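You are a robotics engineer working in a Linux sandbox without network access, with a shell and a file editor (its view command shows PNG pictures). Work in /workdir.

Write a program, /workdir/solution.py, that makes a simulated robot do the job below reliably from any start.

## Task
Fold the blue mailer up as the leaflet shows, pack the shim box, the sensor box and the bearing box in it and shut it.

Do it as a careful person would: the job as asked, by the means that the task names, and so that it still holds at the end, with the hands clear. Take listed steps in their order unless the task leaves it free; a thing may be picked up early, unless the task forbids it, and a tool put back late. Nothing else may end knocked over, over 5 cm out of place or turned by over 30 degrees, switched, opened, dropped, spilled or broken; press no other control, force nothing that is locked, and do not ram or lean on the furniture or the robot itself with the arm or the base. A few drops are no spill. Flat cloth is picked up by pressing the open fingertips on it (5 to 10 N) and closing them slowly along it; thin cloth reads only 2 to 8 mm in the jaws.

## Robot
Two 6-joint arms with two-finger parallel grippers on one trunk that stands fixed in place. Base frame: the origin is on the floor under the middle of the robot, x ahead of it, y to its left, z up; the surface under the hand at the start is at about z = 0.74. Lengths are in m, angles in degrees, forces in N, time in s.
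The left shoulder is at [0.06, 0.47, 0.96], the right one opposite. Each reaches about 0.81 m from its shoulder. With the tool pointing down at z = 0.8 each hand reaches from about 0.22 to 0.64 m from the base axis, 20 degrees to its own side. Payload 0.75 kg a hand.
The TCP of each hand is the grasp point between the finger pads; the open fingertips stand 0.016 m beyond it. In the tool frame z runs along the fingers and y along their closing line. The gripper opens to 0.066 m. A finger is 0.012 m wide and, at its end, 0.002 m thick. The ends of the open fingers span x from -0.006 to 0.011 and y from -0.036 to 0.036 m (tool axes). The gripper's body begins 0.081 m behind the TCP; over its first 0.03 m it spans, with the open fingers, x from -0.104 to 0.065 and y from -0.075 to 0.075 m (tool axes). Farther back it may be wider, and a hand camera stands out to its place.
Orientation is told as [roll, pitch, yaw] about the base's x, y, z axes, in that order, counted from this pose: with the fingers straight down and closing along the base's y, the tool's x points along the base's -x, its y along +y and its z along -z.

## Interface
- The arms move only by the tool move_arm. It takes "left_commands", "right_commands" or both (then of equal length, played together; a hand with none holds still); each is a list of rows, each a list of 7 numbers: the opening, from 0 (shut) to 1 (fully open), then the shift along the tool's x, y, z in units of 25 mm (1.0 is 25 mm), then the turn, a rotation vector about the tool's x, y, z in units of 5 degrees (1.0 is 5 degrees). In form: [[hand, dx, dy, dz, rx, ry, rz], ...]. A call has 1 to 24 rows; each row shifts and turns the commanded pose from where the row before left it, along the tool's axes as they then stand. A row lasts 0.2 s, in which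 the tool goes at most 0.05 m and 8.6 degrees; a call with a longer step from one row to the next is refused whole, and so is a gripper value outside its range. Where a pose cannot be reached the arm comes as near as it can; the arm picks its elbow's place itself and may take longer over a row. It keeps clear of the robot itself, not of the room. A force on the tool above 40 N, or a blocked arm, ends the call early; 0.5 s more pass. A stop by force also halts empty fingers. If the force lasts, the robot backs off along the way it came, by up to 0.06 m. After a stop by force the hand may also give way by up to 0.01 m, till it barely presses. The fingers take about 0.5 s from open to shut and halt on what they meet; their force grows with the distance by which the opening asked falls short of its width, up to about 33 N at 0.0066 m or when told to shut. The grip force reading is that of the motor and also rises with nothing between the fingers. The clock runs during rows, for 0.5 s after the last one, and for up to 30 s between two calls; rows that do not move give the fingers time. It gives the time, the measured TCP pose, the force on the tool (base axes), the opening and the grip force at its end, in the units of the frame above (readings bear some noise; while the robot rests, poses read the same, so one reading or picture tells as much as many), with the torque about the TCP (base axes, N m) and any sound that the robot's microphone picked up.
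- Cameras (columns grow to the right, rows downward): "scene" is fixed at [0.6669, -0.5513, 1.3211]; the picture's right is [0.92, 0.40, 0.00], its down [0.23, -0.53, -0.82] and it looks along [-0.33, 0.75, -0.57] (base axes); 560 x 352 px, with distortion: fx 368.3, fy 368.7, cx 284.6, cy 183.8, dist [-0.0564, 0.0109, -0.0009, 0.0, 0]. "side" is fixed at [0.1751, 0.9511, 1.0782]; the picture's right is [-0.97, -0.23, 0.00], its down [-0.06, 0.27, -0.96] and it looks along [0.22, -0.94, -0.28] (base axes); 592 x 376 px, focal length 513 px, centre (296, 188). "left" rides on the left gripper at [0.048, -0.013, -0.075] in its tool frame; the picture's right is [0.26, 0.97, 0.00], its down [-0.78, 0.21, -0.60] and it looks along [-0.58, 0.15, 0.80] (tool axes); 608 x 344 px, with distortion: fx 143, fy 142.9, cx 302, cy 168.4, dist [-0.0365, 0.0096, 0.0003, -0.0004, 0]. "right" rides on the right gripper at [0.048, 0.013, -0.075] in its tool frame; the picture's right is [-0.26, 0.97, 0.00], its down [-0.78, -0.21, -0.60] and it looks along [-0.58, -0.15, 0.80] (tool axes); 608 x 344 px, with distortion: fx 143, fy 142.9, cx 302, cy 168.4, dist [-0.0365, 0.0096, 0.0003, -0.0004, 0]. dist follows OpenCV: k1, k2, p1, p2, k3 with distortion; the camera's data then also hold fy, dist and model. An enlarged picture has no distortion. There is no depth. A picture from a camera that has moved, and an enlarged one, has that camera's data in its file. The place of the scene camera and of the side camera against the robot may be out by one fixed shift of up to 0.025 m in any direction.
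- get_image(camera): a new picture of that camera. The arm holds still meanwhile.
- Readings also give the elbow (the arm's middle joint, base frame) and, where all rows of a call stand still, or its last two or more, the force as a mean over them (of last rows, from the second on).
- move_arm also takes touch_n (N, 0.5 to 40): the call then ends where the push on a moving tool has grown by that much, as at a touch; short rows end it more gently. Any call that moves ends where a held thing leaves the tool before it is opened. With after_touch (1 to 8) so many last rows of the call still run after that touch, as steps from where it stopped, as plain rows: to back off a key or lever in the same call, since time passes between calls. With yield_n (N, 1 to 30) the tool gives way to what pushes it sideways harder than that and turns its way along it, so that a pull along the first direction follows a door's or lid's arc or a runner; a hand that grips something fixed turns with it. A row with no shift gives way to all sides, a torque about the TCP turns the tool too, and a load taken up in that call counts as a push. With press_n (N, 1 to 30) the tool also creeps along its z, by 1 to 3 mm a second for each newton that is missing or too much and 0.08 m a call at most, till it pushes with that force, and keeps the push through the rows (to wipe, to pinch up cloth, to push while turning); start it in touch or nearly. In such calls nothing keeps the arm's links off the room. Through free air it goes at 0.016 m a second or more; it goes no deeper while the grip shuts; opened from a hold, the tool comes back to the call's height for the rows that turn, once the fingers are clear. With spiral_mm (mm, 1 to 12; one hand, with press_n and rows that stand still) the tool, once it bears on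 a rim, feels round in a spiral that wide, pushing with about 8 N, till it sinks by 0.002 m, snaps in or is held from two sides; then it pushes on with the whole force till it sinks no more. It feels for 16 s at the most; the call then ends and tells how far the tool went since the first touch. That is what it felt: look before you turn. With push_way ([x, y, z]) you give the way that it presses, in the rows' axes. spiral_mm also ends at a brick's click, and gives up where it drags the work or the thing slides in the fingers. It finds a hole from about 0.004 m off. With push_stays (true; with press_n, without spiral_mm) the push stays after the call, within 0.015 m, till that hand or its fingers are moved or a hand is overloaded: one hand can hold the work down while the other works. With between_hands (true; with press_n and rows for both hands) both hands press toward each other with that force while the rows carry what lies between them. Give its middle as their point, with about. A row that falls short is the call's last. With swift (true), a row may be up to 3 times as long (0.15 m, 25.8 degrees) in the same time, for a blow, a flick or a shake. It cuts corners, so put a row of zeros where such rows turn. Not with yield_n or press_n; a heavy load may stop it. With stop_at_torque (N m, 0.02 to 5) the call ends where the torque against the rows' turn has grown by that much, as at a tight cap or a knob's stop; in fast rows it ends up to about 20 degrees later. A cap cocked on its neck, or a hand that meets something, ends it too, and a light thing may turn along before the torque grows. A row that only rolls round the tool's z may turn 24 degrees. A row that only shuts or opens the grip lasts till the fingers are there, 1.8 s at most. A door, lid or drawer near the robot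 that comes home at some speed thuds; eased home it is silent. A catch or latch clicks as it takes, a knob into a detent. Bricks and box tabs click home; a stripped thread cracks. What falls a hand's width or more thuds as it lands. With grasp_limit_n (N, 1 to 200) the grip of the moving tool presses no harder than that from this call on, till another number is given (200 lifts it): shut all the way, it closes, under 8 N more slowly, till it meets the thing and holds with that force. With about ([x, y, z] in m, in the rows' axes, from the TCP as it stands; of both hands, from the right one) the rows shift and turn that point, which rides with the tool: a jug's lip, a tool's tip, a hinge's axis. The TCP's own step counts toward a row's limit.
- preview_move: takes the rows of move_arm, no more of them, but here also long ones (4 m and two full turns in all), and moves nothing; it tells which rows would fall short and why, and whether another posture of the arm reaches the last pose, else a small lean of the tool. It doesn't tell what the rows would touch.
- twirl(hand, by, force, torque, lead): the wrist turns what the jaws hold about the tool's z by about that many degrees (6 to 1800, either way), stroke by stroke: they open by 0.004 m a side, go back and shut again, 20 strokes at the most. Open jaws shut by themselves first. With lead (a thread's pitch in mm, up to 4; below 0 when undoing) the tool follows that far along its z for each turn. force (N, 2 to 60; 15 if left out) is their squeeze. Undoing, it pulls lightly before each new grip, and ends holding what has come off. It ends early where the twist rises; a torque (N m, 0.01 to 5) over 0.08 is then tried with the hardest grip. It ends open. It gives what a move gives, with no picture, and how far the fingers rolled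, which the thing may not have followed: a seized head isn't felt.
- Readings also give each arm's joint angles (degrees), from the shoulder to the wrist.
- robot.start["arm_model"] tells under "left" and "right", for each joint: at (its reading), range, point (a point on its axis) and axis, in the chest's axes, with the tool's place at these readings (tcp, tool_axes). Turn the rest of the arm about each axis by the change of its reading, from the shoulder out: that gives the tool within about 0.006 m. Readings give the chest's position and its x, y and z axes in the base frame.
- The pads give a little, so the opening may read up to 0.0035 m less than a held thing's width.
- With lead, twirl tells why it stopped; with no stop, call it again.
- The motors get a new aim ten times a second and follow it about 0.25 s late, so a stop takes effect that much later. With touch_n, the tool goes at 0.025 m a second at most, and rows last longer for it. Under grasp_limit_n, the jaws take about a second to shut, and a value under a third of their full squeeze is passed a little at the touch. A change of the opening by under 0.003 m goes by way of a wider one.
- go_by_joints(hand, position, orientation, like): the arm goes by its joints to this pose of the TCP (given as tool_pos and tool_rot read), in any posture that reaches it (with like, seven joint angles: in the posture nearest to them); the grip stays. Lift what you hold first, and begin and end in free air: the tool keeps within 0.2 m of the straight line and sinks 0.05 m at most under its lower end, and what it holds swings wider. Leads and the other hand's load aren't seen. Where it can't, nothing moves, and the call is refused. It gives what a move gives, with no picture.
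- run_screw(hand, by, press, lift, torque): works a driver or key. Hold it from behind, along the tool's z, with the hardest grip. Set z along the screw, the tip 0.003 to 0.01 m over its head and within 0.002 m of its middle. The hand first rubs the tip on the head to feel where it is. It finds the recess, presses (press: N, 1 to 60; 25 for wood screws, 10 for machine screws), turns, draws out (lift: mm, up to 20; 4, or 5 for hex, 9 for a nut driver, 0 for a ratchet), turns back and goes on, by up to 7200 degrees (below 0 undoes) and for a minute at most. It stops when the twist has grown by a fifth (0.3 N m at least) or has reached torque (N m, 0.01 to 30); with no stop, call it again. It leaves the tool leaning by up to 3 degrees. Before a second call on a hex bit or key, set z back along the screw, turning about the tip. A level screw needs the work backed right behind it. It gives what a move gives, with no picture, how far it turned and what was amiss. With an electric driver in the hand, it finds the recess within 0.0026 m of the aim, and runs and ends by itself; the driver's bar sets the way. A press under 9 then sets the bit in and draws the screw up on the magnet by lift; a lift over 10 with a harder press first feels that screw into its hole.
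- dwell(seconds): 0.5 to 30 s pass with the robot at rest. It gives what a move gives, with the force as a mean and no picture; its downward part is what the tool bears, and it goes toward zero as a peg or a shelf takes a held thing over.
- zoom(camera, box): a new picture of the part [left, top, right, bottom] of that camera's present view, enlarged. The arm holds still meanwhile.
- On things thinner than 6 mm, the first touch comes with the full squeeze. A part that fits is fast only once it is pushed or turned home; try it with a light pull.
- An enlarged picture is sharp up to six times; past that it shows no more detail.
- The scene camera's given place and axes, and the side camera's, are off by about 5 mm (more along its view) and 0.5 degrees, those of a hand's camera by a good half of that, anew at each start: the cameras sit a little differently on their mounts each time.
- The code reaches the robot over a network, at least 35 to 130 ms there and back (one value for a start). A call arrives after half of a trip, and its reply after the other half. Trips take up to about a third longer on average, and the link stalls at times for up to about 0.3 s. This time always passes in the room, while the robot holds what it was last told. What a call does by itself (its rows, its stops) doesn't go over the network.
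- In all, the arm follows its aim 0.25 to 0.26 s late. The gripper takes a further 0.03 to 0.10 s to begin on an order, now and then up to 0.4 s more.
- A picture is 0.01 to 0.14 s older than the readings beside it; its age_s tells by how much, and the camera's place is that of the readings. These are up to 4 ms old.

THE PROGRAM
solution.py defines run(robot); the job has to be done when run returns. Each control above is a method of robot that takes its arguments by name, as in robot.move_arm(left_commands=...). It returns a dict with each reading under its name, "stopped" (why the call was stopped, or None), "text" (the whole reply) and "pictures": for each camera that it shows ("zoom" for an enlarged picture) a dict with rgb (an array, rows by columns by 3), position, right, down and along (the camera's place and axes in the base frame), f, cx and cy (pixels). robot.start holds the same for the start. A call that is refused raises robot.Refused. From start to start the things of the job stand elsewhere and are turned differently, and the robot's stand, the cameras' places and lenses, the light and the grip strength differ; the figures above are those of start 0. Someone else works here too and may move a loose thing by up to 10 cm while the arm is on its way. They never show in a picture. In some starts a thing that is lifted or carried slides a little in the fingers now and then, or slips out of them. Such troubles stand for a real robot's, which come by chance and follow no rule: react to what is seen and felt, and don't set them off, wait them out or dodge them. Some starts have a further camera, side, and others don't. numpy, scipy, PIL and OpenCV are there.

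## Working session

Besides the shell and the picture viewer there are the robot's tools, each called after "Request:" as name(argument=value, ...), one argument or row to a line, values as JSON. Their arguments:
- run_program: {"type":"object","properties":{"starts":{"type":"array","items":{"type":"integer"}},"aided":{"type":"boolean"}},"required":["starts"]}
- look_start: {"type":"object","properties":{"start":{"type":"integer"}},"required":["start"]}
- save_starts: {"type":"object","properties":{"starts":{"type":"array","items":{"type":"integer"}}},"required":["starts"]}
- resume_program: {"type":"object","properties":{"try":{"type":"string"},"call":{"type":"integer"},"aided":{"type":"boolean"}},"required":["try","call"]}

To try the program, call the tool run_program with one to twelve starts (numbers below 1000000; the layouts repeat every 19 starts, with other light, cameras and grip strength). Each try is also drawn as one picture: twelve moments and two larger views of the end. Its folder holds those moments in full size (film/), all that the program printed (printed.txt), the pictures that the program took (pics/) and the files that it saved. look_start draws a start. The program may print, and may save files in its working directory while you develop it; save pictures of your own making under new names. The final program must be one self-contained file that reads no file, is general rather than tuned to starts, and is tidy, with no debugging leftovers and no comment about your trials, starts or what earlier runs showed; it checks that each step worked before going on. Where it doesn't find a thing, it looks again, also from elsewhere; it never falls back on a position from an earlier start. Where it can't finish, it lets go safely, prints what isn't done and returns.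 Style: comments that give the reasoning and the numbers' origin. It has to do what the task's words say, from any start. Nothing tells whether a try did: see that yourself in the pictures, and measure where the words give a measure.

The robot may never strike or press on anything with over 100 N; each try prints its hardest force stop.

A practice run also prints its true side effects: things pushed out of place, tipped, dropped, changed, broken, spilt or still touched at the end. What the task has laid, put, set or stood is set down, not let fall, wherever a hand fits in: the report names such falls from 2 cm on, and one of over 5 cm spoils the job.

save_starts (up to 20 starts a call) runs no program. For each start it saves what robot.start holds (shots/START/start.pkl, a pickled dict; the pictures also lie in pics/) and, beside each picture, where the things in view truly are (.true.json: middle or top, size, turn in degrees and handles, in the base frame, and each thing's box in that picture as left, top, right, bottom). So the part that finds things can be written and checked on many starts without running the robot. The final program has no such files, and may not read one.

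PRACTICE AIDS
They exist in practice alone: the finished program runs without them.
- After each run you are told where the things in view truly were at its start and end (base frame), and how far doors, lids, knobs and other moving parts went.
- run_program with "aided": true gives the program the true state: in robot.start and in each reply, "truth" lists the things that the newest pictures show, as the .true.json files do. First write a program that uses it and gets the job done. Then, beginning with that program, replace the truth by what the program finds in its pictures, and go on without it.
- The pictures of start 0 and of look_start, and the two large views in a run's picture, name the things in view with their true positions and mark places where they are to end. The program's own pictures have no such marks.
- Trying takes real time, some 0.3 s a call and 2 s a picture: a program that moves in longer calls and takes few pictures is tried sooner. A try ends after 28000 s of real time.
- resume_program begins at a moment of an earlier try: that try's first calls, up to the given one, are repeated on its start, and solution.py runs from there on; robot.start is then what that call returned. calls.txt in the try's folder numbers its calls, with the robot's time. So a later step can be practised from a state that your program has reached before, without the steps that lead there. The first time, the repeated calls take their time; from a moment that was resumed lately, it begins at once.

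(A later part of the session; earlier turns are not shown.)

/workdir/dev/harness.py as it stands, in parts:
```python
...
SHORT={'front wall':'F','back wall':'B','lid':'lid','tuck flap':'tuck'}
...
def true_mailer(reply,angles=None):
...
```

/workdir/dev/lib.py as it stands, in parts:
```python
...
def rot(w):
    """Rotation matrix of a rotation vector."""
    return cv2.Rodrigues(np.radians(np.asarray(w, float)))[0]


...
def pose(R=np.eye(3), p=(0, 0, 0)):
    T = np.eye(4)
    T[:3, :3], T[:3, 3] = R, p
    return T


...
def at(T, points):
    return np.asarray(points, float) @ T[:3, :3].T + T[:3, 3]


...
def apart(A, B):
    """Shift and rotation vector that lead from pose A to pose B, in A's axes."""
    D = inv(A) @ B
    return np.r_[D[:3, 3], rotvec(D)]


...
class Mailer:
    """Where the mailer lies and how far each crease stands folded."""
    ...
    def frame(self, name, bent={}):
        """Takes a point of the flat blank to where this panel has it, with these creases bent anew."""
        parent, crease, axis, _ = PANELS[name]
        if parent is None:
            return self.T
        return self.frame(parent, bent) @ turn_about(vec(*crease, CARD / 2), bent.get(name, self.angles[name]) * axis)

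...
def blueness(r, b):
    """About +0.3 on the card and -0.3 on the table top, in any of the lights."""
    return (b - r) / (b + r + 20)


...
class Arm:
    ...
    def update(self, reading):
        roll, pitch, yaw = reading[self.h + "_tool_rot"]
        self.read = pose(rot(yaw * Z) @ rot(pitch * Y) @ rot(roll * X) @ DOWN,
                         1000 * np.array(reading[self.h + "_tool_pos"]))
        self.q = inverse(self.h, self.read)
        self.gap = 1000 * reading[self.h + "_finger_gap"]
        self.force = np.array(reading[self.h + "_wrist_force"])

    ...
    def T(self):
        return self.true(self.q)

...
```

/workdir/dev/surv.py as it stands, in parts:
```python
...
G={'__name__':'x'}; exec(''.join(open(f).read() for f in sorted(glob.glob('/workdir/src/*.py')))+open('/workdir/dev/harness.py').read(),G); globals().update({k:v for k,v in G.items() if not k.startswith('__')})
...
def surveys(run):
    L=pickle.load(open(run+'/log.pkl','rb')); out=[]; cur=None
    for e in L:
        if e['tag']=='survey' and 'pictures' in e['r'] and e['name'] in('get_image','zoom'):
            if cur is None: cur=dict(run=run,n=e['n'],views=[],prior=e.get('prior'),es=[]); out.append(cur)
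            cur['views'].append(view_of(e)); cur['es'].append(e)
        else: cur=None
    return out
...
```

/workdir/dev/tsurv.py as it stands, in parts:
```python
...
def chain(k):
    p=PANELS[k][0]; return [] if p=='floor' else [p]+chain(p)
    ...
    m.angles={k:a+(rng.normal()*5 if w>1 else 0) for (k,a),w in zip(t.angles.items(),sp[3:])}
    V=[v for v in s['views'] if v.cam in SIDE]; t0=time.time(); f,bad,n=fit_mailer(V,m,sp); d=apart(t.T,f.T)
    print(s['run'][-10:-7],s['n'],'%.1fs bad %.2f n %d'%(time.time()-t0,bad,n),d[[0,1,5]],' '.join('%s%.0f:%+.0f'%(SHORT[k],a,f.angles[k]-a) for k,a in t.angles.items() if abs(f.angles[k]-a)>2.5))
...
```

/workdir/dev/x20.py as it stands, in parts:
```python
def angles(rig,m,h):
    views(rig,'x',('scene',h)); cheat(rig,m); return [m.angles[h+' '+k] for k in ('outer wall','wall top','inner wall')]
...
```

```bash
cd /workdir && python3 - <<'E'
import pickle,glob,numpy as np
for d in sorted(glob.glob('runs/076_*')):
    L=pickle.load(open(d+'/log.pkl','rb')); seen={}
    for e in L:
        for t in e['r'].get('truth',[]):
            if 'mailer' not in t['name'] and 'box' not in t['name']: seen.setdefault((t['name'],t['centre'][2]),(t['centre'][:2],t['yaw'],t['size']))
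    print(d[-2:],seen)
E
for k in 20 22 23; do echo "== $k"; awk '/STAGE the lid/{p=1} p' runs/076_start$k/out.txt | grep -vE "seen|boxes" | sed -E 's/ t[0-9]+ / /' | cut -c1-165; done
```

```text
19 {('taped carton', 0.86): ([0.79, 0.534], -94.0, [0.2, 0.13, 0.08]), ('taped carton', 0.78): ([0.79, 0.54], -88.0, [0.2, 0.13, 0.08]), ('leaflet', 0.873): ([0.764, 0.167], -90.0, [0.42, 0.193, 0.265])}
20 {('taped carton', 0.86): ([0.74, 0.434], -94.0, [0.2, 0.13, 0.08]), ('taped carton', 0.78): ([0.74, 0.44], -88.0, [0.2, 0.13, 0.08]), ('taped carton', 0.779): ([0.74, 0.44], -88.0, [0.2, 0.13, 0.08]), ('taped carton', 0.858): ([0.765, 0.486], -102.0, [0.2, 0.13, 0.08]), ('taped carton', 0.859): ([0.766, 0.486], -102.0, [0.2, 0.13, 0.08])}
22 {('taped carton', 0.78): ([0.79, 0.49], -88.0, [0.2, 0.13, 0.08]), ('taped carton', 0.86): ([0.79, 0.484], -94.0, [0.2, 0.13, 0.08])}
23 {('taped carton', 0.86): ([0.79, 0.484], -94.0, [0.2, 0.13, 0.08]), ('taped carton', 0.78): ([0.79, 0.49], -88.0, [0.2, 0.13, 0.08])}
24 {('taped carton', 0.86): ([0.79, 0.384], -94.0, [0.2, 0.13, 0.08]), ('taped carton', 0.78): ([0.79, 0.39], -88.0, [0.2, 0.13, 0.08])}
25 {('taped carton', 0.86): ([0.74, 0.434], -94.0, [0.2, 0.13, 0.08]), ('taped carton', 0.78): ([0.74, 0.44], -88.0, [0.2, 0.13, 0.08])}
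26 {('leaflet', 0.873): ([0.717, 0.064], -93.0, [0.42, 0.193, 0.265]), ('taped carton', 0.86): ([0.74, 0.434], -94.0, [0.2, 0.13, 0.08]), ('taped carton', 0.78): ([0.74, 0.44], -88.0, [0.2, 0.13, 0.08])}
27 {('taped carton', 0.86): ([0.74, 0.434], -94.0, [0.2, 0.13, 0.08]), ('taped carton', 0.78): ([0.74, 0.44], -88.0, [0.2, 0.13, 0.08])}
28 {('taped carton', 0.86): ([0.79, 0.534], -94.0, [0.2, 0.13, 0.08]), ('taped carton', 0.78): ([0.79, 0.54], -88.0, [0.2, 0.13, 0.08])}
29 {('taped carton', 0.78): ([0.79, 0.34], -88.0, [0.2, 0.13, 0.08]), ('taped carton', 0.86): ([0.79, 0.334], -94.0, [0.2, 0.13, 0.08])}
30 {('leaflet', 0.873): ([0.719, 0.104], -92.0, [0.42, 0.193, 0.265]), ('taped carton', 0.78): ([0.74, 0.54], -88.0, [0.2, 0.13, 0.08]), ('taped carton', 0.86): ([0.74, 0.534], -94.0, [0.2, 0.13, 0.08])}
31 {('taped carton', 0.86): ([0.74, 0.484], -94.0, [0.2, 0.13, 0.08]), ('taped carton', 0.78): ([0.74, 0.49], -88.0, [0.2, 0.13, 0.08]), ('leaflet', 0.873): ([0.714, 0.103], -90.0, [0.42, 0.193, 0.265])}
== 20
STAGE the lid shut (0) #504 at(428,-0,1)
  holding 1.9 #508 l[-37 201 152] e[1 -1 -2] r[73 -38 205] e[-4 3 1] M(424,-4,2 y0 t1) B=85 lid=0 tuck=2 Lwing=1 Rwing=1
  swept #512 l[21 77 134] e[-3 1 -2] r[72 -38 205] e[0 1 1] M(421,-4,2 y1 t1) B=85 lid=0 tuck=2 Lwing=100 Rwing=1
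  held gap 9 #514 l[67 44 135] e[-1 0 0] r[75 -37 206] e[-3 5 1] M(421,-9,2 y1 t1) B=85 lid=-2 tuck=3 Lwing=172 Rwing=1
  folded #516 l[49 206 176] e[-1 -2 0] r[73 -37 206] e[-2 4 0] M(422,-8,2 y1 t2) B=85 lid=-2 tuck=3 Lwing=102 Rwing=1
  holding 1.9 #520 l[72 43 205] e[-1 -1 1] r[71 -118 242] e[0 2 2] M(420,-7,1 y2 t0) B=85 lid=1 tuck=1 Lwing=102 Rwing=1
  swept #523 l[75 43 205] e[0 -2 1] r[26 -75 134] e[-3 1 -2] M(416,-5,1 y1 t0) B=85 lid=-1 tuck=2 Lwing=102 Rwing=104
  held gap 9 #525 l[74 43 206] e[-3 -6 0] r[65 -37 134] e[1 -2 1] M(420,-2,1 y2 t0) B=85 lid=-1 tuck=2 Lwing=102 Rwing=172
  folded #527 l[73 43 207] e[-2 -6 0] r[47 -201 173] e[1 1 3] M(420,-2,1 y2 t1) B=85 lid=-1 tuck=2 Lwing=102 Rwing=102
  pinched 1.9 #539 l[86 71 206] e[-1 0 -1] r[-23 -165 163] e[-1 0 0] M(420,-2,0 y2 t0) lid=-5 tuck=1 Lwing=102 Rwing=102
  taken over #543 l[-50 70 96] e[0 0 1] r[-27 -14 117] e[-2 -2 -4] M(422,-1,0 y1 t0) F=84 lid=65 tuck=102 Lwing=102 Rwing=102
  let go #544 l[-51 155 126] e[-2 -1 1] r[-26 -15 115] e[3 -5 -2] M(416,2,0 y0 t0) F=83 lid=67 tuck=100 Lwing=101 Rwing=102
  press 76 #545 l[-51 156 127] e[-1 -1 0] r[-31 -20 94] e[3 1 5] M(416,1,0 y0 t0) F=83 B=90 lid=80 tuck=96 Rwing=102
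  press 84 #546 l[-51 156 127] e[-1 -1 0] r[-33 -21 81] e[2 2 5] M(416,1,0 y0 t0) F=83 B=90 lid=89 tuck=90 Rwing=102
  press 91 #547 l[-51 156 127] e[-1 -1 0] r[-32 -21 75] e[1 2 0] M(416,2,0 y0 t0) F=83 B=90 lid=92 tuck=87 Rwing=102
  pressed #548 l[-52 156 128] e[0 -1 -1] r[-32 -22 75] e[1 1 0] M(416,2,0 y0 t0) F=83 B=90 lid=92 tuck=87 Rwing=102
DONE
END M(416,2,0 y0 t0) Lwing=101 Rwing=102
== 22
STAGE the lid shut (0) #515 at(419,0,1)
  holding 2.0 #519 l[-36 202 149] e[1 -1 1] r[70 -39 205] e[-3 3 1] M(419,-3,1 y0 t0) B=85 lid=1 tuck=2 Lwing=1 Rwing=1
  swept #523 l[17 78 133] e[2 0 -1] r[74 -39 206] e[-1 2 0] M(413,-3,1 y1 t1) B=86 lid=-1 tuck=3 Lwing=98 Rwing=1
  held gap 9 #525 l[66 41 132] e[3 0 3] r[76 -39 207] e[-2 4 -1] M(412,-5,2 y0 t1) B=86 lid=-3 tuck=4 Lwing=172 Rwing=1
  folded #527 l[49 204 171] e[2 -2 5] r[74 -39 207] e[-1 3 -1] M(413,-4,2 y1 t1) B=86 lid=-3 tuck=4 Lwing=102 Rwing=1
  holding 2.0 #531 l[74 41 209] e[-1 0 -2] r[76 -118 244] e[-1 1 0] M(412,-4,0 y1 t0) B=86 lid=-1 tuck=3 Lwing=102 Rwing=1
  swept #534 l[75 41 208] e[-2 0 -2] r[24 -74 134] e[-4 0 -2] M(412,-4,0 y0 t0) B=86 lid=-1 tuck=3 Lwing=102 Rwing=104
   [535] TEXT stopped in row 12 (right hand): the held thing left the tool; the commanded pose is now th
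  held gap 9 #537 l[75 41 208] e[-4 -2 -2] r[66 -36 134] e[1 -1 1] M(414,-2,0 y0 t0) B=86 lid=-2 tuck=4 Lwing=102 Rwing=172
  folded #539 l[75 41 208] e[-4 -2 -2] r[49 -200 172] e[1 1 4] M(414,-2,0 y0 t0) B=86 lid=-2 tuck=4 Lwing=102 Rwing=103
  pinched 2.0 #550 l[83 71 205] e[1 0 1] r[-23 -164 162] e[0 -1 0] M(414,-2,0 y0 t0) lid=-5 tuck=-1 Lwing=102 Rwing=103
  taken over #554 l[-44 70 116] e[-7 0 -20] r[-13 -16 126] e[-17 1 -13] M(416,-2,2 y-1 t1) F=83 lid=57 tuck=98 Lwing=102 Rwing=103
  let go #555 l[-75 157 123] e[2 -2 4] r[-24 -14 112] e[0 -1 1] M(411,-6,0 y-8 t0) F=83 B=91 lid=67 tuck=57 Lwing=102 Rwing=102
  press 76 #556 l[-75 158 123] e[3 -2 4] r[-32 -17 92] e[3 2 7] M(411,-7,0 y-8 t0) F=83 B=91 lid=81 tuck=54 Lwing=102 Rwing=102
  press 84 #557 l[-75 158 124] e[3 -2 4] r[-33 -17 84] e[2 2 2] M(411,-7,0 y-8 t0) F=83 B=91 lid=86 tuck=27 Lwing=102 Rwing=102
  press 91 #558 l[-75 158 124] e[3 -2 3] r[-33 -17 76] e[1 1 -2] M(411,-6,0 y-8 t0) F=83 B=91 lid=91 tuck=-24 Lwing=102 Rwing=102
  pressed #559 l[-75 158 125] e[3 -2 2] r[-33 -17 74] e[0 1 0] M(411,-6,0 y-8 t0) F=83 B=91 lid=92 tuck=-35 Lwing=102 Rwing=102
STAGE the lid shut (1) #563 at(408,-4,-8)
  pinched 2.0 #572 l[-59 72 143] e[0 -1 1] r[-24 -163 161] e[1 -2 1] M(411,-6,0 y-9 t0) F=83 lid=60 tuck=-4 Lwing=102 Rwing=102
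  taken over #576 l[-50 72 92] e[0 -2 3] r[-29 -15 113] e[-1 -1 0] M(413,-5,1 y-8 t0) F=83 lid=68 tuck=100 Lwing=102 Rwing=102
  let go #577 l[-47 156 125] e[0 0 2] r[-24 -18 112] e[1 -1 1] M(407,-1,0 y-9 t0) F=83 lid=71 tuck=97 Lwing=102 Rwing=102
  press 76 #578 l[-48 157 125] e[1 -1 2] r[-30 -22 92] e[2 3 6] M(407,-1,0 y-9 t0) F=83 B=88 lid=84 tuck=92 Rwing=102
  press 84 #579 l[-48 157 125] e[1 -1 2] r[-31 -23 79] e[1 4 7] M(407,-1,0 y-9 t0) F=83 B=88 lid=92 tuck=87 Rwing=102
  press 91 #580 l[-48 156 126] e[1 -1 1] r[-31 -23 75] e[0 2 0] M(407,0,0 y-9 t0) F=83 B=88 lid=94 tuck=85 Rwing=102
  pressed #581 l[-48 156 127] e[2 -1 0] r[-31 -23 75] e[0 2 0] M(407,0,0 y-9 t0) F=83 B=88 lid=94 tuck=85 Rwing=102
DONE
END M(407,0,0 y-9 t0) Lwing=102 Rwing=102
== 23
STAGE the lid shut (0) #550 at(426,6,-7)
  holding 0.0 #554 l[-38 200 151] e[1 -1 -1] r[67 -41 211] e[-2 3 -5] M(427,7,1 y-8 t0) B=85 lid=10 tuck=2 Lwing=0 Rwing=1
  swept #558 l[71 83 132] e[1 4 0] r[94 -38 213] e[2 0 -7] M(386,-13,0 y7 t0) B=85 lid=6 tuck=1 Lwing=5 Rwing=1
  held gap 9 #560 l[110 47 132] e[-1 0 3] r[97 -28 215] e[2 0 -9] M(385,-18,0 y4 t0) B=85 lid=4 tuck=1 Lwing=-1 Rwing=1
  folded #562 l[126 209 175] e[0 -2 1] r[97 -30 215] e[3 0 -9] M(384,-17,0 y5 t0) B=85 lid=4 tuck=1 Lwing=2 Rwing=1
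  holding 0.0 #566 l[119 45 203] e[-1 0 3] r[89 -110 249] e[2 -1 -5] M(380,-15,0 y3 t0) B=85 lid=2 tuck=1 Lwing=1 Rwing=1
  swept #569 l[138 37 204] e[0 0 2] r[87 -77 136] e[-1 -1 -4] M(354,18,0 y-8 t0) B=85 lid=4 tuck=1 Lwing=1 Rwing=4
  held gap 8 #571 l[141 10 206] e[-1 -1 0] r[130 -64 136] e[1 -2 -1] M(355,35,0 y-3 t0) B=85 lid=1 tuck=1 Lwing=1 Rwing=1
  folded #573 l[142 12 207] e[-1 -1 -1] r[110 -226 178] e[-4 1 -3] M(354,35,0 y-4 t0) B=85 lid=2 tuck=1 Lwing=1 Rwing=1
MISHAP #584 the mailer cannot be made out in close_up:1616 survey:912
  at #584 l[6 226 282] e[2 1 -2] r[-6 -275 287] e[1 -1 -7] M(354,35,0 y-4 t0) lid=2 tuck=1 Lwing=1 Rwing=1
DONE
END M(354,35,0 y-4 t0) Lwing=1 Rwing=1
```

```bash
cd /workdir && python3 dev/tr.py 22 550 555 l 0 F,B,lid,tuck,Lwing,Rwing | cut -c1-170; python3 dev/tr.py 20 539 544 l 0 F,B,lid,tuck,Lwing,Rwing | cut -c1-170;  python3 dev/tr.py 22 572 577 l 0 F,B,lid,tuck,Lwing,Rwing | cut -c1-170; sed -n '/^PANELS/,/^class Mailer/p' src/c_blank.py; sed -n '/^class Slab/,/^def climb/p' src/c_shape.py | head -50
```

```text
550 t1048 l[83 71 205] e[1 0 1] F[3 -2 0] g2 M(414,-2,0 y0 t0) lid=-5 tuck=-1 Lwing=102 Rwing=103 
551 t1054 l[6 71 178] e[1 0 1] F[8 -3 -1] g2 M(415,-2,0 y0 t0) lid=23 tuck=76 Lwing=102 Rwing=103 
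552 t1058 l[-43 70 117] e[-9 0 -21] F[2 2 21] g4 M(416,-2,1 y-1 t1) F=85 lid=56 tuck=100 Lwing=102 Rwing=103 
553 t1061 l[-44 70 117] e[-8 0 -20] F[0 4 20] g4 M(416,-2,1 y-1 t1) F=83 lid=57 tuck=98 Lwing=102 Rwing=103 
554 t1062 l[-44 70 116] e[-7 0 -20] F[-1 5 20] g4 M(416,-2,2 y-1 t1) F=83 lid=57 tuck=98 Lwing=102 Rwing=103 
555 t1066 l[-75 157 123] e[2 -2 4] F[5 -2 -7] g10 M(411,-6,0 y-8 t0) F=83 B=91 lid=67 tuck=57 Lwing=102 Rwing=102 
539 t961 l[86 71 206] e[-1 0 -1] F[-8 3 4] g2 M(420,-2,0 y2 t0) lid=-5 tuck=1 Lwing=102 Rwing=102 
540 t966 l[5 71 179] e[1 1 0] F[9 -6 0] g2 M(422,-3,1 y1 t1) lid=21 tuck=77 Lwing=102 Rwing=102 
541 t970 l[-51 70 98] e[-1 0 -2] F[3 -2 4] g2 M(423,-2,1 y1 t1) F=84 lid=64 tuck=103 Lwing=102 Rwing=102 
542 t973 l[-50 70 98] e[0 0 -1] F[3 -1 2] g2 M(422,-2,1 y1 t0) F=84 lid=64 tuck=103 Lwing=102 Rwing=102 
543 t974 l[-50 70 96] e[0 0 1] F[2 -2 1] g2 M(422,-1,0 y1 t0) F=84 lid=65 tuck=102 Lwing=102 Rwing=102 
544 t977 l[-51 155 126] e[-2 -1 1] F[6 -2 -8] g10 M(416,2,0 y0 t0) F=83 lid=67 tuck=100 Lwing=101 Rwing=102 
572 t1099 l[-59 72 143] e[0 -1 1] F[2 1 -1] g2 M(411,-6,0 y-9 t0) F=83 lid=60 tuck=-4 Lwing=102 Rwing=102 
573 t1105 l[-35 71 138] e[4 0 7] F[10 -2 -10] g2 M(417,-8,1 y-10 t0) F=83 lid=42 tuck=95 Lwing=102 Rwing=102 
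574 t1107 l[-52 72 94] e[-1 -1 0] F[3 0 3] g2 M(414,-6,2 y-9 t1) F=83 lid=67 tuck=100 Lwing=102 Rwing=102 
575 t1110 l[-51 72 93] e[-1 -1 1] F[1 0 3] g2 M(414,-6,1 y-8 t1) F=83 lid=67 tuck=100 Lwing=102 Rwing=102 
576 t1111 l[-50 72 92] e[0 -2 3] F[3 1 1] g2 M(413,-5,1 y-8 t0) F=83 lid=68 tuck=100 Lwing=102 Rwing=102 
577 t1115 l[-47 156 125] e[0 0 2] F[6 0 -7] g10 M(407,-1,0 y-9 t0) F=83 lid=71 tuck=97 Lwing=102 Rwing=102 
PANELS = make_panels()


class Mailer:
class Slab:
    """A convex outline (clockwise from above) with a thickness: a panel of the card, or a box."""

    def __init__(self, outline, thickness):
        corners = np.c_[np.array(outline, float), np.zeros(len(outline))]
        sides = [(a, unit(b - a), np.linalg.norm(b - a)) for a, b in zip(corners, np.roll(corners, -1, 0))]
        ring = np.array([a + s * t for a, t, length in sides for s in np.arange(0, length, 25)])
        self.thickness, self.hull = thickness, np.vstack([ring, ring + thickness * Z])
        self.rim, self.along = np.array([(a + s * t, t) for a, t, length in sides
                                         for s in np.arange(3, length - 2.9, 4)]).transpose(1, 0, 2)
        self.out = np.cross(Z, self.along)


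SLABS = {name: Slab(panel[3], CARD) for name, panel in PANELS.items()}


def silhouette(view, slabs, frames, shrink=1, T=None):
    """The pixels that the slabs cover, in a picture shrunk that many times."""
    points = np.vstack([at(frame, slab.hull) for slab, frame in zip(slabs, frames)])
    d = at(inv(view.T if T is None else T), points)
    ahead = np.hypot(d[:, 0], d[:, 1]) < 3 * d[:, 2]
    px = np.int32(16 * ((view.project(points, T) + 0.5) / shrink - 0.5))
    mask, first = np.zeros(np.int32(view.size[::-1] // shrink), np.uint8), 0
    for slab in slabs:
        part = slice(first, first + len(slab.hull))
        first = part.stop
        if ahead[part].sum() > 2:
            cv2.fillConvexPoly(mask, cv2.convexHull(px[part][ahead[part]]), 1, shift=4)
    return mask


def climb(score, x, steps, halvings):
```

```bash
cd /workdir && sed -n '/^def make_panels/,/^PANELS/p' src/c_blank.py; sed -n '/^class Mailer/,/^def spot_blank/p' src/c_blank.py; grep -n "def blueness" -A6 src/*.py; cat src/h_sides.py
```

```text
def make_panels():
    """Each panel's parent, a point on its crease, the axis about which it folds up and its outline."""
    panels = {
        "floor": (None, None, None, both_halves([(-56.5, 93.2), (56.5, 93.2)])),
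        "front wall": ("floor", (-56.5, 0), Y, both_halves([(-129.5, 90), (-56.5, 90)])),
        "back wall": ("floor", (56.5, 0), -Y, both_halves([(56.5, 90), (129.5, 90)])),
        "lid": ("back wall", (129.5, 0), -Y, both_halves([(129.5, 82.5), (239.3, 82.5)])),
        "tuck flap": ("lid", (239.3, 0), -Y, both_halves(
            [(239.3, 77.7), (283.5, 77.7), (292, 76), (299, 71.3), (303.8, 64), (305.5, 55.7)]))}
    ear = [(60, 90), (60, 138), (64.5, 142.5), (111.5, 142.5), (125.5, 117), (127, 90)]
    wing = [(131.5, 82.5), (132.7, 90), (137.6, 104), (148.8, 120), (163, 134), (178.5, 146.2), (210.5, 146.2),
            (232, 82.5)]
    for h, s in SIDE.items():
        for name, parent, crease, points in (
                ("front ear", "front wall", 90, [(-x, y) for x, y in ear[::-1]]),
                ("back ear", "back wall", 90, ear),
                ("lid wing", "lid", 82.2, wing),
                ("outer wall", "floor", 93.2, [(-58, 93.2), (-58, 166.2), (58, 166.2), (58, 93.2)]),
                ("wall top", h + " outer wall", 166.2, [(-53.7, 166.2), (-53.7, 173.1), (53.7, 173.1), (53.7, 166.2)]),
                ("inner wall", h + " wall top", 173.1, [(-53.7, 173.1), (-51, 245), (51, 245), (53.7, 173.1)])):
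            panels[h + " " + name] = (parent, (0, s * crease), s * X, [(x, s * y) for x, y in points][::s])
    return panels


PANELS = make_panels()
class Mailer:
    """Where the mailer lies and how far each crease stands folded."""

    def __init__(self, T):
        self.T = T
        self.angles = dict.fromkeys(list(PANELS)[1:], 0.0)
        self.latched = set()            # the sides whose tabs have clicked

    def frame(self, name, bent={}):
        """Takes a point of the flat blank to where this panel has it, with these creases bent anew."""
        parent, crease, axis, _ = PANELS[name]
        if parent is None:
            return self.T
        return self.frame(parent, bent) @ turn_about(vec(*crease, CARD / 2), bent.get(name, self.angles[name]) * axis)

    def frames(self):
        """The frames of all panels, in the order of PANELS."""
        done = {}
        for name, (parent, crease, axis, _) in PANELS.items():
            done[name] = done[parent] @ turn_about(vec(*crease, CARD / 2), self.angles[name] * axis) if parent else self.T
        return list(done.values())

    def tool(self, h, toward, tilt, yaw, roll=0):
        """Tool axes against the mailer, given for the left hand and mirrored for the right."""
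        s = SIDE[h]
        return self.T[:3, :3] @ tilted(s * toward, tilt, s * yaw) @ rot(s * roll * Z)


def outline_samples():
    """Points every 4 mm on the outline's longer edges (not on the tabs), with outward normals."""
    rows = []
    for a, b in zip(OUTLINE, OUTLINE[1:]):
        length, t = np.linalg.norm(b - a), unit(b - a)
        for s in np.arange(3, length - 2.9, 4):
            x, y = a + s * t
            if not (abs(y) > 244 and 17 < abs(x) < 43):
                rows.append([(x, y, 0), (-t[1], t[0], 0)])
    return np.array(rows).transpose(1, 0, 2)


RIM, RIM_OUT = outline_samples()


def blueness(r, b):
    """About +0.3 on the card and -0.3 on the table top, in any of the lights."""
    return (b - r) / (b + r + 20)


def table_grid(step, x=(50, 800), y=(-620, 620), z=TABLE):
    xs, ys = np.meshgrid(np.arange(*x, step), np.arange(*y, step))
    return np.dstack([xs, ys, np.full(xs.shape, z)])


def spot_blank(view, near=None):
src/c_blank.py:90:def blueness(r, b):
src/c_blank.py-91-    """About +0.3 on the card and -0.3 on the table top, in any of the lights."""
src/c_blank.py-92-    return (b - r) / (b + r + 20)
src/c_blank.py-93-
src/c_blank.py-94-
src/c_blank.py-95-def table_grid(step, x=(50, 800), y=(-620, 620), z=TABLE):
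src/c_blank.py-96-    xs, ys = np.meshgrid(np.arange(*x, step), np.arange(*y, step))


# ---------------------------------------------------------------- the double side walls

def on_flap(mailer, h, wall, curl, r):
    """A point on the inner wall's outer face, r from its crease, and that face's inward normal, with
    the outer wall at the angle wall and the two creases at the wall's top bent by curl in all."""
    top = np.interp(curl, (0, 40, 90, 110, 150, 163, 172, 180), (0, 14, 58, 72, 88, 88, 74, 72))
    frame = mailer.frame(h + " inner wall", {h + " outer wall": wall, h + " wall top": top, h + " inner wall": curl - top})
    return at(frame, (0, SIDE[h] * (173.1 + r), 0)), frame[:3, 2]


def straddle(rig, mailer, h):
    """Hold the floor down with the inner finger, the outer one beyond the side wall: so the gripper's
    rail is out of the way of the inner wall that the other hand rolls over."""
    arm, s = rig[h], SIDE[h]
    R, arm.part = mailer.T[:3, :3] @ rot(4 * s * X) @ tilted(0, 12, 180), tip(s, FULL_GAP)
    rig.travel({h: (placed(R, at(mailer.T, (-12, 62 * s, 120)), arm.part), FULL_GAP)})
    T = placed(R, at(mailer.T, (0, 65 * s, CARD + 1.5)), arm.part)
    rig.move({h: [pose(p=40 * Z) @ T]})
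    rig.hold({h: T}, 22)


def unstraddle(rig, mailer, h):
    rig.let_up(h, by=10)
    rig.move({h: [pose(p=mailer.T[:3, :3] @ (-15, 5 * SIDE[h], 100)) @ rig[h].aim]})
    rig[h].part = tip()


def catch_flap(rig, mailer, h):
    """Raise the flat side flap by its end. The outer fingertip lands on the table just beyond the cut
    edge, closes on it and rises with it by friction, in slow steps: a quick start strips it off.
    The flap is kept up till it has taken a set. Tells whether it stayed on the finger."""
    arm, s, gap = rig[h], SIDE[h], FULL_GAP - 18
    out = s * mailer.T[:3, 1]

    def to(z):
        return placed(mailer.tool(h, -90, 10, 0), at(mailer.T, (0, s * 248.5, z)), tip(s, FULL_GAP))
    rig.travel({h: (to(20), FULL_GAP)})
    rig.move({h: [to(8)]}, 60)
    rig.settle(h, within=1.5)
    rig.move({h: [to(-1.5)]}, 15, free=False)
    arm.from_here()
    T, arm.part, arm.drag = arm.T, tip(s, gap), np.zeros(6)
    low = pose(p=-9 * sind(10) * Z) @ T
    rig.move({h: [(T, FULL_GAP, -6 * Z), (low, gap, -6 * Z - 4 * out), low, low, low]}, free=False, squeeze=200)
    for a in (0, 2, 4, 7, 10, 14, 19, 25, 32):
        rig.move({h: [(pose(p=79 * (sind(a) * Z - (1 - cosd(a)) * out)) @ low, gap, -4 * out)]}, 20, free=False, least=0.6)
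        # With no edge to push on, the 4 N carry the finger some 10 mm past its aim.
        caught = out @ (at(arm.T, arm.part) - at(arm.aim, arm.part)) > -5
        if not caught:
            break
    else:
        rig.wait(3.5)
    trace(rig, "held %d %s" % (a, caught))
    arm.from_here()
    arm.part, arm.push = tip(), NO_PUSH
    rig.move({h: [(pose(p=15 * out + 3 * Z) @ arm.aim, FULL_GAP), pose(p=35 * out + 15 * Z) @ arm.aim]}, 60, free=False, least=0.4)
    return caught or a > 19


def curl_flap(rig, mailer, h):
    """One finger scoops under the flap's raised end and keeps the flap curled up till its three
    creases have taken a set."""
    arm, s = rig[h], SIDE[h]
    out, arm.part = s * mailer.T[:3, 1], tip(s, FULL_GAP)

    def to(y, tilt, z):
        return placed(mailer.tool(h, -90, tilt, 0), at(mailer.T, (0, s * y, z)), arm.part)

    def scoop(wall, curl, r, tilt=60, gap=FULL_GAP, newtons=0):
        point, normal = on_flap(mailer, h, wall, curl, r)
        swing, arm.part = max(0, wall - 20) / 4, tip(s, gap)
        return placed(mailer.tool(h, swing - 90, tilt, swing), point, arm.part), gap, newtons * normal
    rig.move({h: [(to(262, 35, 35), FULL_GAP), to(258, 60, 12), to(255, 60, 4)]}, 80)
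    rig.settle(h)
    rig.move({h: [to(224, 60, 4)]}, 30, free=False)
    rig.move({h: [scoop(*step) for step in (
        (8, 18, 54), (18, 24, 54, 60, 66, 0.5), (34, 30, 52, 60, 66, 1), (52, 32, 50, 60, 60, 1.5),
        (70, 34, 48, 60, 45, 2), (86, 40, 46, 58, 25, 2.5), (90, 46, 46, 55, 5, 3))]}, 45, 25, free=False)
    rig.wait(5)
    trace(rig, "held")
    rig.move({h: [scoop(76, 38, 46, 55, 0, 1.5), scoop(56, 32, 48, 55, 0), scoop(36, 24, 52, 55, 0)]}, 60, free=False)
    rig.move({h: [pose(p=50 * out) @ arm.aim, pose(p=70 * out + 60 * Z) @ arm.aim]}, 100)
    arm.part = tip()


def roll_flap(rig, mailer, h):
    """The inner finger rolls the curled flap over and down into the box, while the outer one backs
    the outer wall; then the jaws close on the double wall, and the tabs click into the floor."""
    arm, s = rig[h], SIDE[h]
    curled = min(mailer.angles[h + " wall top"] + mailer.angles[h + " inner wall"], 90)

    def step(wall, curl, r, tilt, newtons):
        point, normal = on_flap(mailer, h, wall, max(curl, curled), r)
        _, y, z = at(inv(mailer.T), point)
        # The hand leans away from the lid, to keep its camera off the wing.
        R = mailer.T[:3, :3] @ rot(-s * tilt * X) @ tilted(0, 10, -170 * s)
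        gap = min((94.7 + z * cosd(wall) - s * y) / cosd(tilt) / cosd(10), FULL_GAP) if curl > 100 else 40
        arm.part = tip(s, gap)
        return placed(R, point, arm.part), gap, newtons * normal
    start = step(30, 22, 10 if curled > 60 else 34, 18, 0)[0]
    rig.travel({h: (pose(p=70 * Z + 15 * s * mailer.T[:3, 1]) @ start, 40)})
    rig.move({h: [start]}, 80)
    # Pushed close to the top and stroked toward its end, the flap bends at the outer of the two top creases.
    # The outer wall is left 2 to 4 degrees short of upright: leaning in, it would wedge the ears under the flap.
    for rows in (((56, 28, 24, 20, 0.5), (76, 34, 17, 22, 1.5), (88, 44, 14, 22, 2.5), (88, 66, 15, 22, 3.5),
                  (88, 90, 18, 22, 4), (87, 110, 24, 20, 3)),
                 ((86, 130, 40, 14, 1.5), (86, 150, 56, 5, 1), (87, 164, 60, 1, 0)),
                 ((89, 173, 61, 0, 0), (90, 180, 61, 0, 0))):
        rig.move({h: [step(*row) for row in rows]}, 30, free=False, least=0.6, squeeze=200)
        trace(rig, "roll gap %.0f" % arm.gap)
    arm.from_here()
    T, rig.heard = arm.aim, ""
    # Sliding down, the pinch draws the tabs into their slots; a push on the top then sets them home.
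    rig.move({h: [(T, 0)] * 3}, free=False, squeeze=18)
    rig.move({h: [(pose(p=-drop * Z) @ T, 0, -14 * Z) for drop in (2, 4, 6, 6)]}, 20, free=False, least=0.4)
    trace(rig, "down gap %.0f" % arm.gap)
    arm.from_here()
    arm.part = tip()
    rig.move({h: [(arm.aim, 0, -5 * Z), (arm.aim, 24), (arm.aim, 24, NO_PUSH)]}, free=False, least=0.6)
    mailer.angles.update({h + " outer wall": 90, h + " wall top": 82, h + " inner wall": 98})
    top = placed(arm.aim[:3, :3], at(mailer.T, (0, 89.5 * s, 77)))
    rig.move({h: [pose(p=15 * Z) @ top]}, 60, squeeze=200)
    if "click" not in rig.heard:
        rig.move({h: [(arm.aim, 0)]}, least=0.6)
        rig.settle(h)
        rig.hold({h: top}, 16)
        trace(rig, "pressed")
        rig.let_up(h, by=15)
    rig.move({h: [pose(p=25 * Z) @ arm.aim]})
    rig.travel({h: (beside(mailer, h), FULL_GAP)})
    return "click" in rig.heard


def fold_side(rig, mailer, h):
    creases = side_creases(h)
    straddle(rig, mailer, OTHER[h])
    if mailer.angles[h + " outer wall"] < 20:
        for _ in range(8):
            glance(rig, mailer, [h], loose=creases[2:])
            if at(inv(mailer.T) @ mailer.frame(creases[2]), (0, 245 * SIDE[h], 0))[2] > 9 or catch_flap(rig, mailer, h):
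                break
            rig.move({h: [pose(p=60 * Z - 25 * SIDE[h] * mailer.T[:3, 1]) @ rig[h].aim]})
        else:
            raise GiveUp("the %s flap would not lift" % h)
        curl_flap(rig, mailer, h)
        mailer.angles.update(zip(creases, (50, 6, 20)))
        glance(rig, mailer, [h], unsure=creases)
    if mailer.angles[h + " outer wall"] > 20 and roll_flap(rig, mailer, h):
        mailer.latched.add(h)
        mailer.angles.update(zip(creases + [h + " front ear", h + " back ear"], (90, 79, 101, 90, 90)))
    elif mailer.angles[h + " outer wall"] > 20:
        mailer.angles.update(zip(creases, (52, 40, 63)))        # where it springs back to
    unstraddle(rig, mailer, OTHER[h])
```

```bash
cd /workdir && cat > dev/tsurv2.py <<'E'
# offline test of fit_mailer on logged two-hand surveys, with the truth carried over from the calls around them
from tsurv import *
def cases(run):
    L=pickle.load(open(run+'/log.pkl','rb')); idx={e['n']:i for i,e in enumerate(L)}; out=[]; ang=dict(Mailer(np.eye(4)).angles); when={}
    S={s['es'][-1]['n']:s for s in surveys(run) if len(s['views'])==2}
    for e in L:
        for t in e['r'].get('truth',[]):
            k=t['name'][12:]
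            if k in ang: ang[k]=t['now']; when[k]=e['n']
        if e['n'] in S:
            s=S[e['n']]; t=true_mailer(dict(truth=[x for f in L[idx[e['n']]-2:idx[e['n']]+1] for x in f['r'].get('truth',[])]),ang)
            if t.known:
                t.T=e['fix']@t.T; s['true']=t; s['fresh']={k for k,n in when.items() if n>=e['n']-3}; s['n']=e['n']; s['es']=None; out.append(s)
    return out
def load(pattern):
    return [s for r in sorted(glob.glob(pattern)) for s in cases(r)]
def test(S,seed=0,show=8,unsure=(),noise=None):
    rng=np.random.default_rng(seed); errs={}; bad=[]; t0=time.time(); st=[]
    for s in S:
        t=s['true']; m=Mailer(t.T@pose(rot(rng.normal()*2*Z),(*(rng.normal(size=2)*6),0))); m.latched=s['prior'][2]
        sp=[10,10,4]
        for k,a in t.angles.items():
            fixed=abs(a)<2 and all(abs(t.angles[p])<2 for p in chain(k)) or k.split()[0] in m.latched and 'wing' not in k
            sp.append(0.5 if fixed else 15 if k in unsure else 5); m.angles[k]=a+(0 if fixed else rng.normal()*(noise or {}).get(k,4))
        f,stray,n=G['fit_mailer'](s['views'],m,np.array(sp,float),[k for k in unsure if sp[3+list(t.angles).index(k)]>1]); d=apart(t.T,f.T); st.append(stray)
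        top=lambda m:at(m.frame('tuck flap'),(262,0,0))
        e={'xy':np.hypot(*d[:2]),'yaw':d[5]}
        if t.angles['back wall']>20 and {'lid'}<=s['fresh']: e['top']=np.linalg.norm(top(t)-top(f))
        e.update({SHORT[k]:f.angles[k]-t.angles[k] for k,w in zip(t.angles,sp[3:]) if w>1 and k in s['fresh']})
        for k,v in e.items(): errs.setdefault(k,[]).append(abs(v))
        if e.get('top',0)>12 or e['xy']>3: bad.append('%s:%d top%.0f xy%.0f'%(s['run'][-2:],s['n'],e.get('top',0),e['xy']))
    print('%.2fs'%((time.time()-t0)/len(S)),'stray90 %.2f max %.2f'%(np.percentile(st,90),max(st)),' '.join('%s %.1f/%.0f'%(k,np.median(v),np.percentile(v,95)) for k,v in errs.items())); print(len(bad),bad[:show])
E
cd dev && cat > t1.py <<'E'
from tsurv2 import *
S=[s for s in load('/workdir/runs/076_*') if s['true'].angles['back wall']>20][::2]; print(len(S))
N={'lid':12,'back wall':6}
test(S,noise=N)
def ev(view, shrink):
    rgb = np.float32(cv2.resize(view.rgb, tuple(np.int32(view.size // shrink).tolist()), interpolation=cv2.INTER_AREA))
    blue = blueness(rgb[..., 0], rgb[..., 2])
    return np.float32(blue > 0.12) - np.float32((blue < -0.1) & (rgb[..., 0] > 75) | (blue<0.04)&(rgb[...,0]>110))
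G['card_evidence']=ev
test(S,noise=N)
test(S,noise=N,unsure=['lid'])
E
python3 t1.py
```

```text
58
0.31s stray90 0.08 max 0.13 xy 0.6/1 yaw 0.1/0 Lbe 1.6/6 Lwing 1.1/7 Rbe 1.0/6 Rwing 1.1/7 top 1.5/33 lid 2.7/13 Lfe 1.3/3 Rfe 1.1/4 F 1.8/2 B 1.1/17 tuck 2.4/10 Rtop 1.5/7 Rin 2.0/6 Rout 1.3/2 Lout 0.3/2 Ltop 3.8/8 Lin 3.4/5
7 ['22:295 top19 xy0', '22:380 top23 xy1', '22:451 top0 xy8', '23:296 top39 xy0', '23:379 top30 xy1', '23:550 top0 xy14', '27:500 top35 xy0']
0.31s stray90 0.09 max 0.21 xy 0.7/1 yaw 0.1/0 Lbe 1.4/6 Lwing 1.0/4 Rbe 1.2/5 Rwing 0.7/4 top 1.2/3 lid 1.9/8 Lfe 1.2/3 Rfe 1.1/4 F 1.7/2 B 1.0/6 tuck 2.2/10 Rtop 1.5/10 Rin 1.7/3 Rout 3.2/5 Lout 0.4/2 Ltop 3.4/8 Lin 3.4/5
0 []
0.42s stray90 0.09 max 0.20 xy 0.7/1 yaw 0.1/0 Lbe 1.2/6 Lwing 0.8/3 Rbe 1.0/4 Rwing 0.6/3 top 1.0/3 lid 1.1/4 Lfe 1.3/3 Rfe 1.2/4 F 1.8/2 B 0.4/2 tuck 0.8/8 Rtop 1.6/10 Rin 1.7/3 Rout 3.3/5 Lout 0.3/2 Ltop 3.2/8 Lin 3.4/5
0 []
```

```bash
cd /workdir && awk '/STAGE the right wall latched \(0/{p=1} /STAGE the shim/{p=0} p' runs/076_start23/out.txt | grep -E "^  (held|roll|down|pressed)" | sed -E 's/ t[0-9]+ / /; s/ l\[[^]]*\] e\[[^]]*\]//' | cut -c1-130; python3 dev/tr.py 23 402 413 r 1 Rout,Rtop,Rin | cut -c1-150;python3 dev/tr.py 23 430 435 r 1 Rout,Rtop,Rin | cut -c1-150; grep -hE "^  held (32|[0-9]+) (True|False)" runs/076_*/out.txt | sed -E 's/ t[0-9]+ .*M\([^)]*\)//' | cut -c1-100
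```

```text
  held 32 True #402 r[-5 -219 46] e[6 -10 -3] M(434,-1,0 y-8 t0) F=84 B=85 Rout=0 Rtop=0 Rin=1
  held #412 r[-5 -62 110] e[6 2 4] M(434,1,0 y-8 t0) F=84 B=85
  held #464 r[-7 -59 112] e[8 -1 2] M(432,2,0 y-8 t0) Rout=91 Rtop=32 Rin=14
  roll gap 34 #471 r[1 -69 73] e[1 2 -2] M(432,2,0 y-8 t0) Rout=91 Rtop=85 Rin=16
  roll gap 30 #472 r[1 -70 21] e[1 0 -2] M(432,2,0 y-8 t0) F=84 Rout=89 Rtop=92 Rin=71
  roll gap 11 #473 r[-3 -86 18] e[4 -1 -3] M(433,4,0 y-8 t0) F=84 Rout=90 Rtop=70 Rin=110
  down gap 10 #475 r[-3 -86 16] e[1 0 -3] M(432,4,0 y-8 t0) F=84 Rout=90 Rtop=80 Rin=100
402 t709 r[-5 -219 46] e[6 -10 -3] F[0 1 -4] g48 M(434,-1,0 y-8 t0) Rout=0 Rtop=0 Rin=1 
403 t711 r[-4 -263 58] e[-2 0 1] F[6 6 -5] g66 M(434,-1,0 y-8 t0) Rout=0 Rtop=0 Rin=1 
404 t713 r[1 -259 4] e[0 4 0] F[-8 -7 12] g65 M(434,-1,0 y-8 t0) Rout=0 Rtop=0 Rin=1 
405 t714 r[2 -258 4] e[-1 4 0] F[-6 -7 13] g65 M(434,-1,0 y-8 t0) Rout=0 Rtop=0 Rin=1 
406 t715 r[3 -257 4] e[-3 2 0] F[1 -2 4] g66 M(434,-1,0 y-8 t0) Rout=0 Rtop=0 Rin=1 
407 t716 r[4 -256 4] e[-3 2 0] F[2 -2 4] g66 M(434,-1,0 y-8 t0) Rout=0 Rtop=0 Rin=1 
408 t717 r[10 -249 4] e[-9 26 0] F[3 2 1] g65 M(434,-1,0 y-8 t0) Rout=0 Rtop=0 Rin=1 STOP
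409 t719 r[11 -243 4] e[-12 19 0] F[-7 -18 15] g65 M(434,0,0 y-8 t0) Rout=0 Rtop=0 Rin=1 
410 t724 r[-4 -93 121] e[5 2 1] F[-4 -6 3] g35 M(434,1,0 y-8 t0) 
411 t726 r[-6 -62 111] e[7 3 4] F[-5 -7 2] g4 M(434,1,0 y-8 t0) 
412 t731 r[-5 -61 111] e[6 2 4] F[-3 -5 2] g4 M(434,1,0 y-8 t0) 
413 t734 r[1 -189 92] e[1 4 1] F[-1 1 2] g0 M(433,1,0 y-8 t0) Rout=0 Rtop=11 Rin=3 
430 t758 r[-3 -259 4] e[3 5 0] F[-10 -8 11] g65 M(433,1,0 y-8 t0) Rout=0 Rtop=11 Rin=3 
431 t759 r[-2 -258 4] e[2 4 0] F[-9 -8 14] g65 M(433,1,0 y-8 t0) Rout=0 Rtop=11 Rin=3 
432 t760 r[-2 -258 4] e[2 4 0] F[-10 -9 15] g65 M(433,1,0 y-8 t0) Rout=0 Rtop=11 Rin=3 
433 t761 r[-1 -258 4] e[1 4 0] F[-11 -10 15] g65 M(433,1,0 y-8 t0) Rout=0 Rtop=11 Rin=3 
434 t762 r[6 -251 5] e[-6 27 0] F[3 2 1] g65 M(433,1,0 y-8 t0) Rout=0 Rtop=11 Rin=3 STOP
435 t764 r[11 -243 4] e[-10 20 0] F[2 3 -1] g65 M(433,1,0 y-8 t0) Rout=0 Rtop=11 Rin=3 STOP
  held 32 True #341 F=85 B=86 Lout=0 Ltop=16 Lin=26
  held 32 True #394 F=85 B=85 Rout=0 Rtop=15 Rin=22
  held 32 True #349 F=85 B=86 Lout=7 Ltop=13 Lin=26
  held 32 True #403 F=86 B=86 Rout=0 Rtop=17 Rin=20
  held 32 True #350 F=84 B=86 Lout=0 Ltop=20 Lin=19
  held 32 True #402 F=84 B=85 Rout=0 Rtop=0 Rin=1
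  held 32 True #392 F=85 B=86 Lout=0 Ltop=16 Lin=21
  held 32 True #460 F=63 B=88 Rout=0 Rtop=14 Rin=23
  held 32 True #332 F=86 B=85 Lout=0 Ltop=16 Lin=27
  held 32 True #330 F=84 B=86 Lout=0 Ltop=16 Lin=23
```

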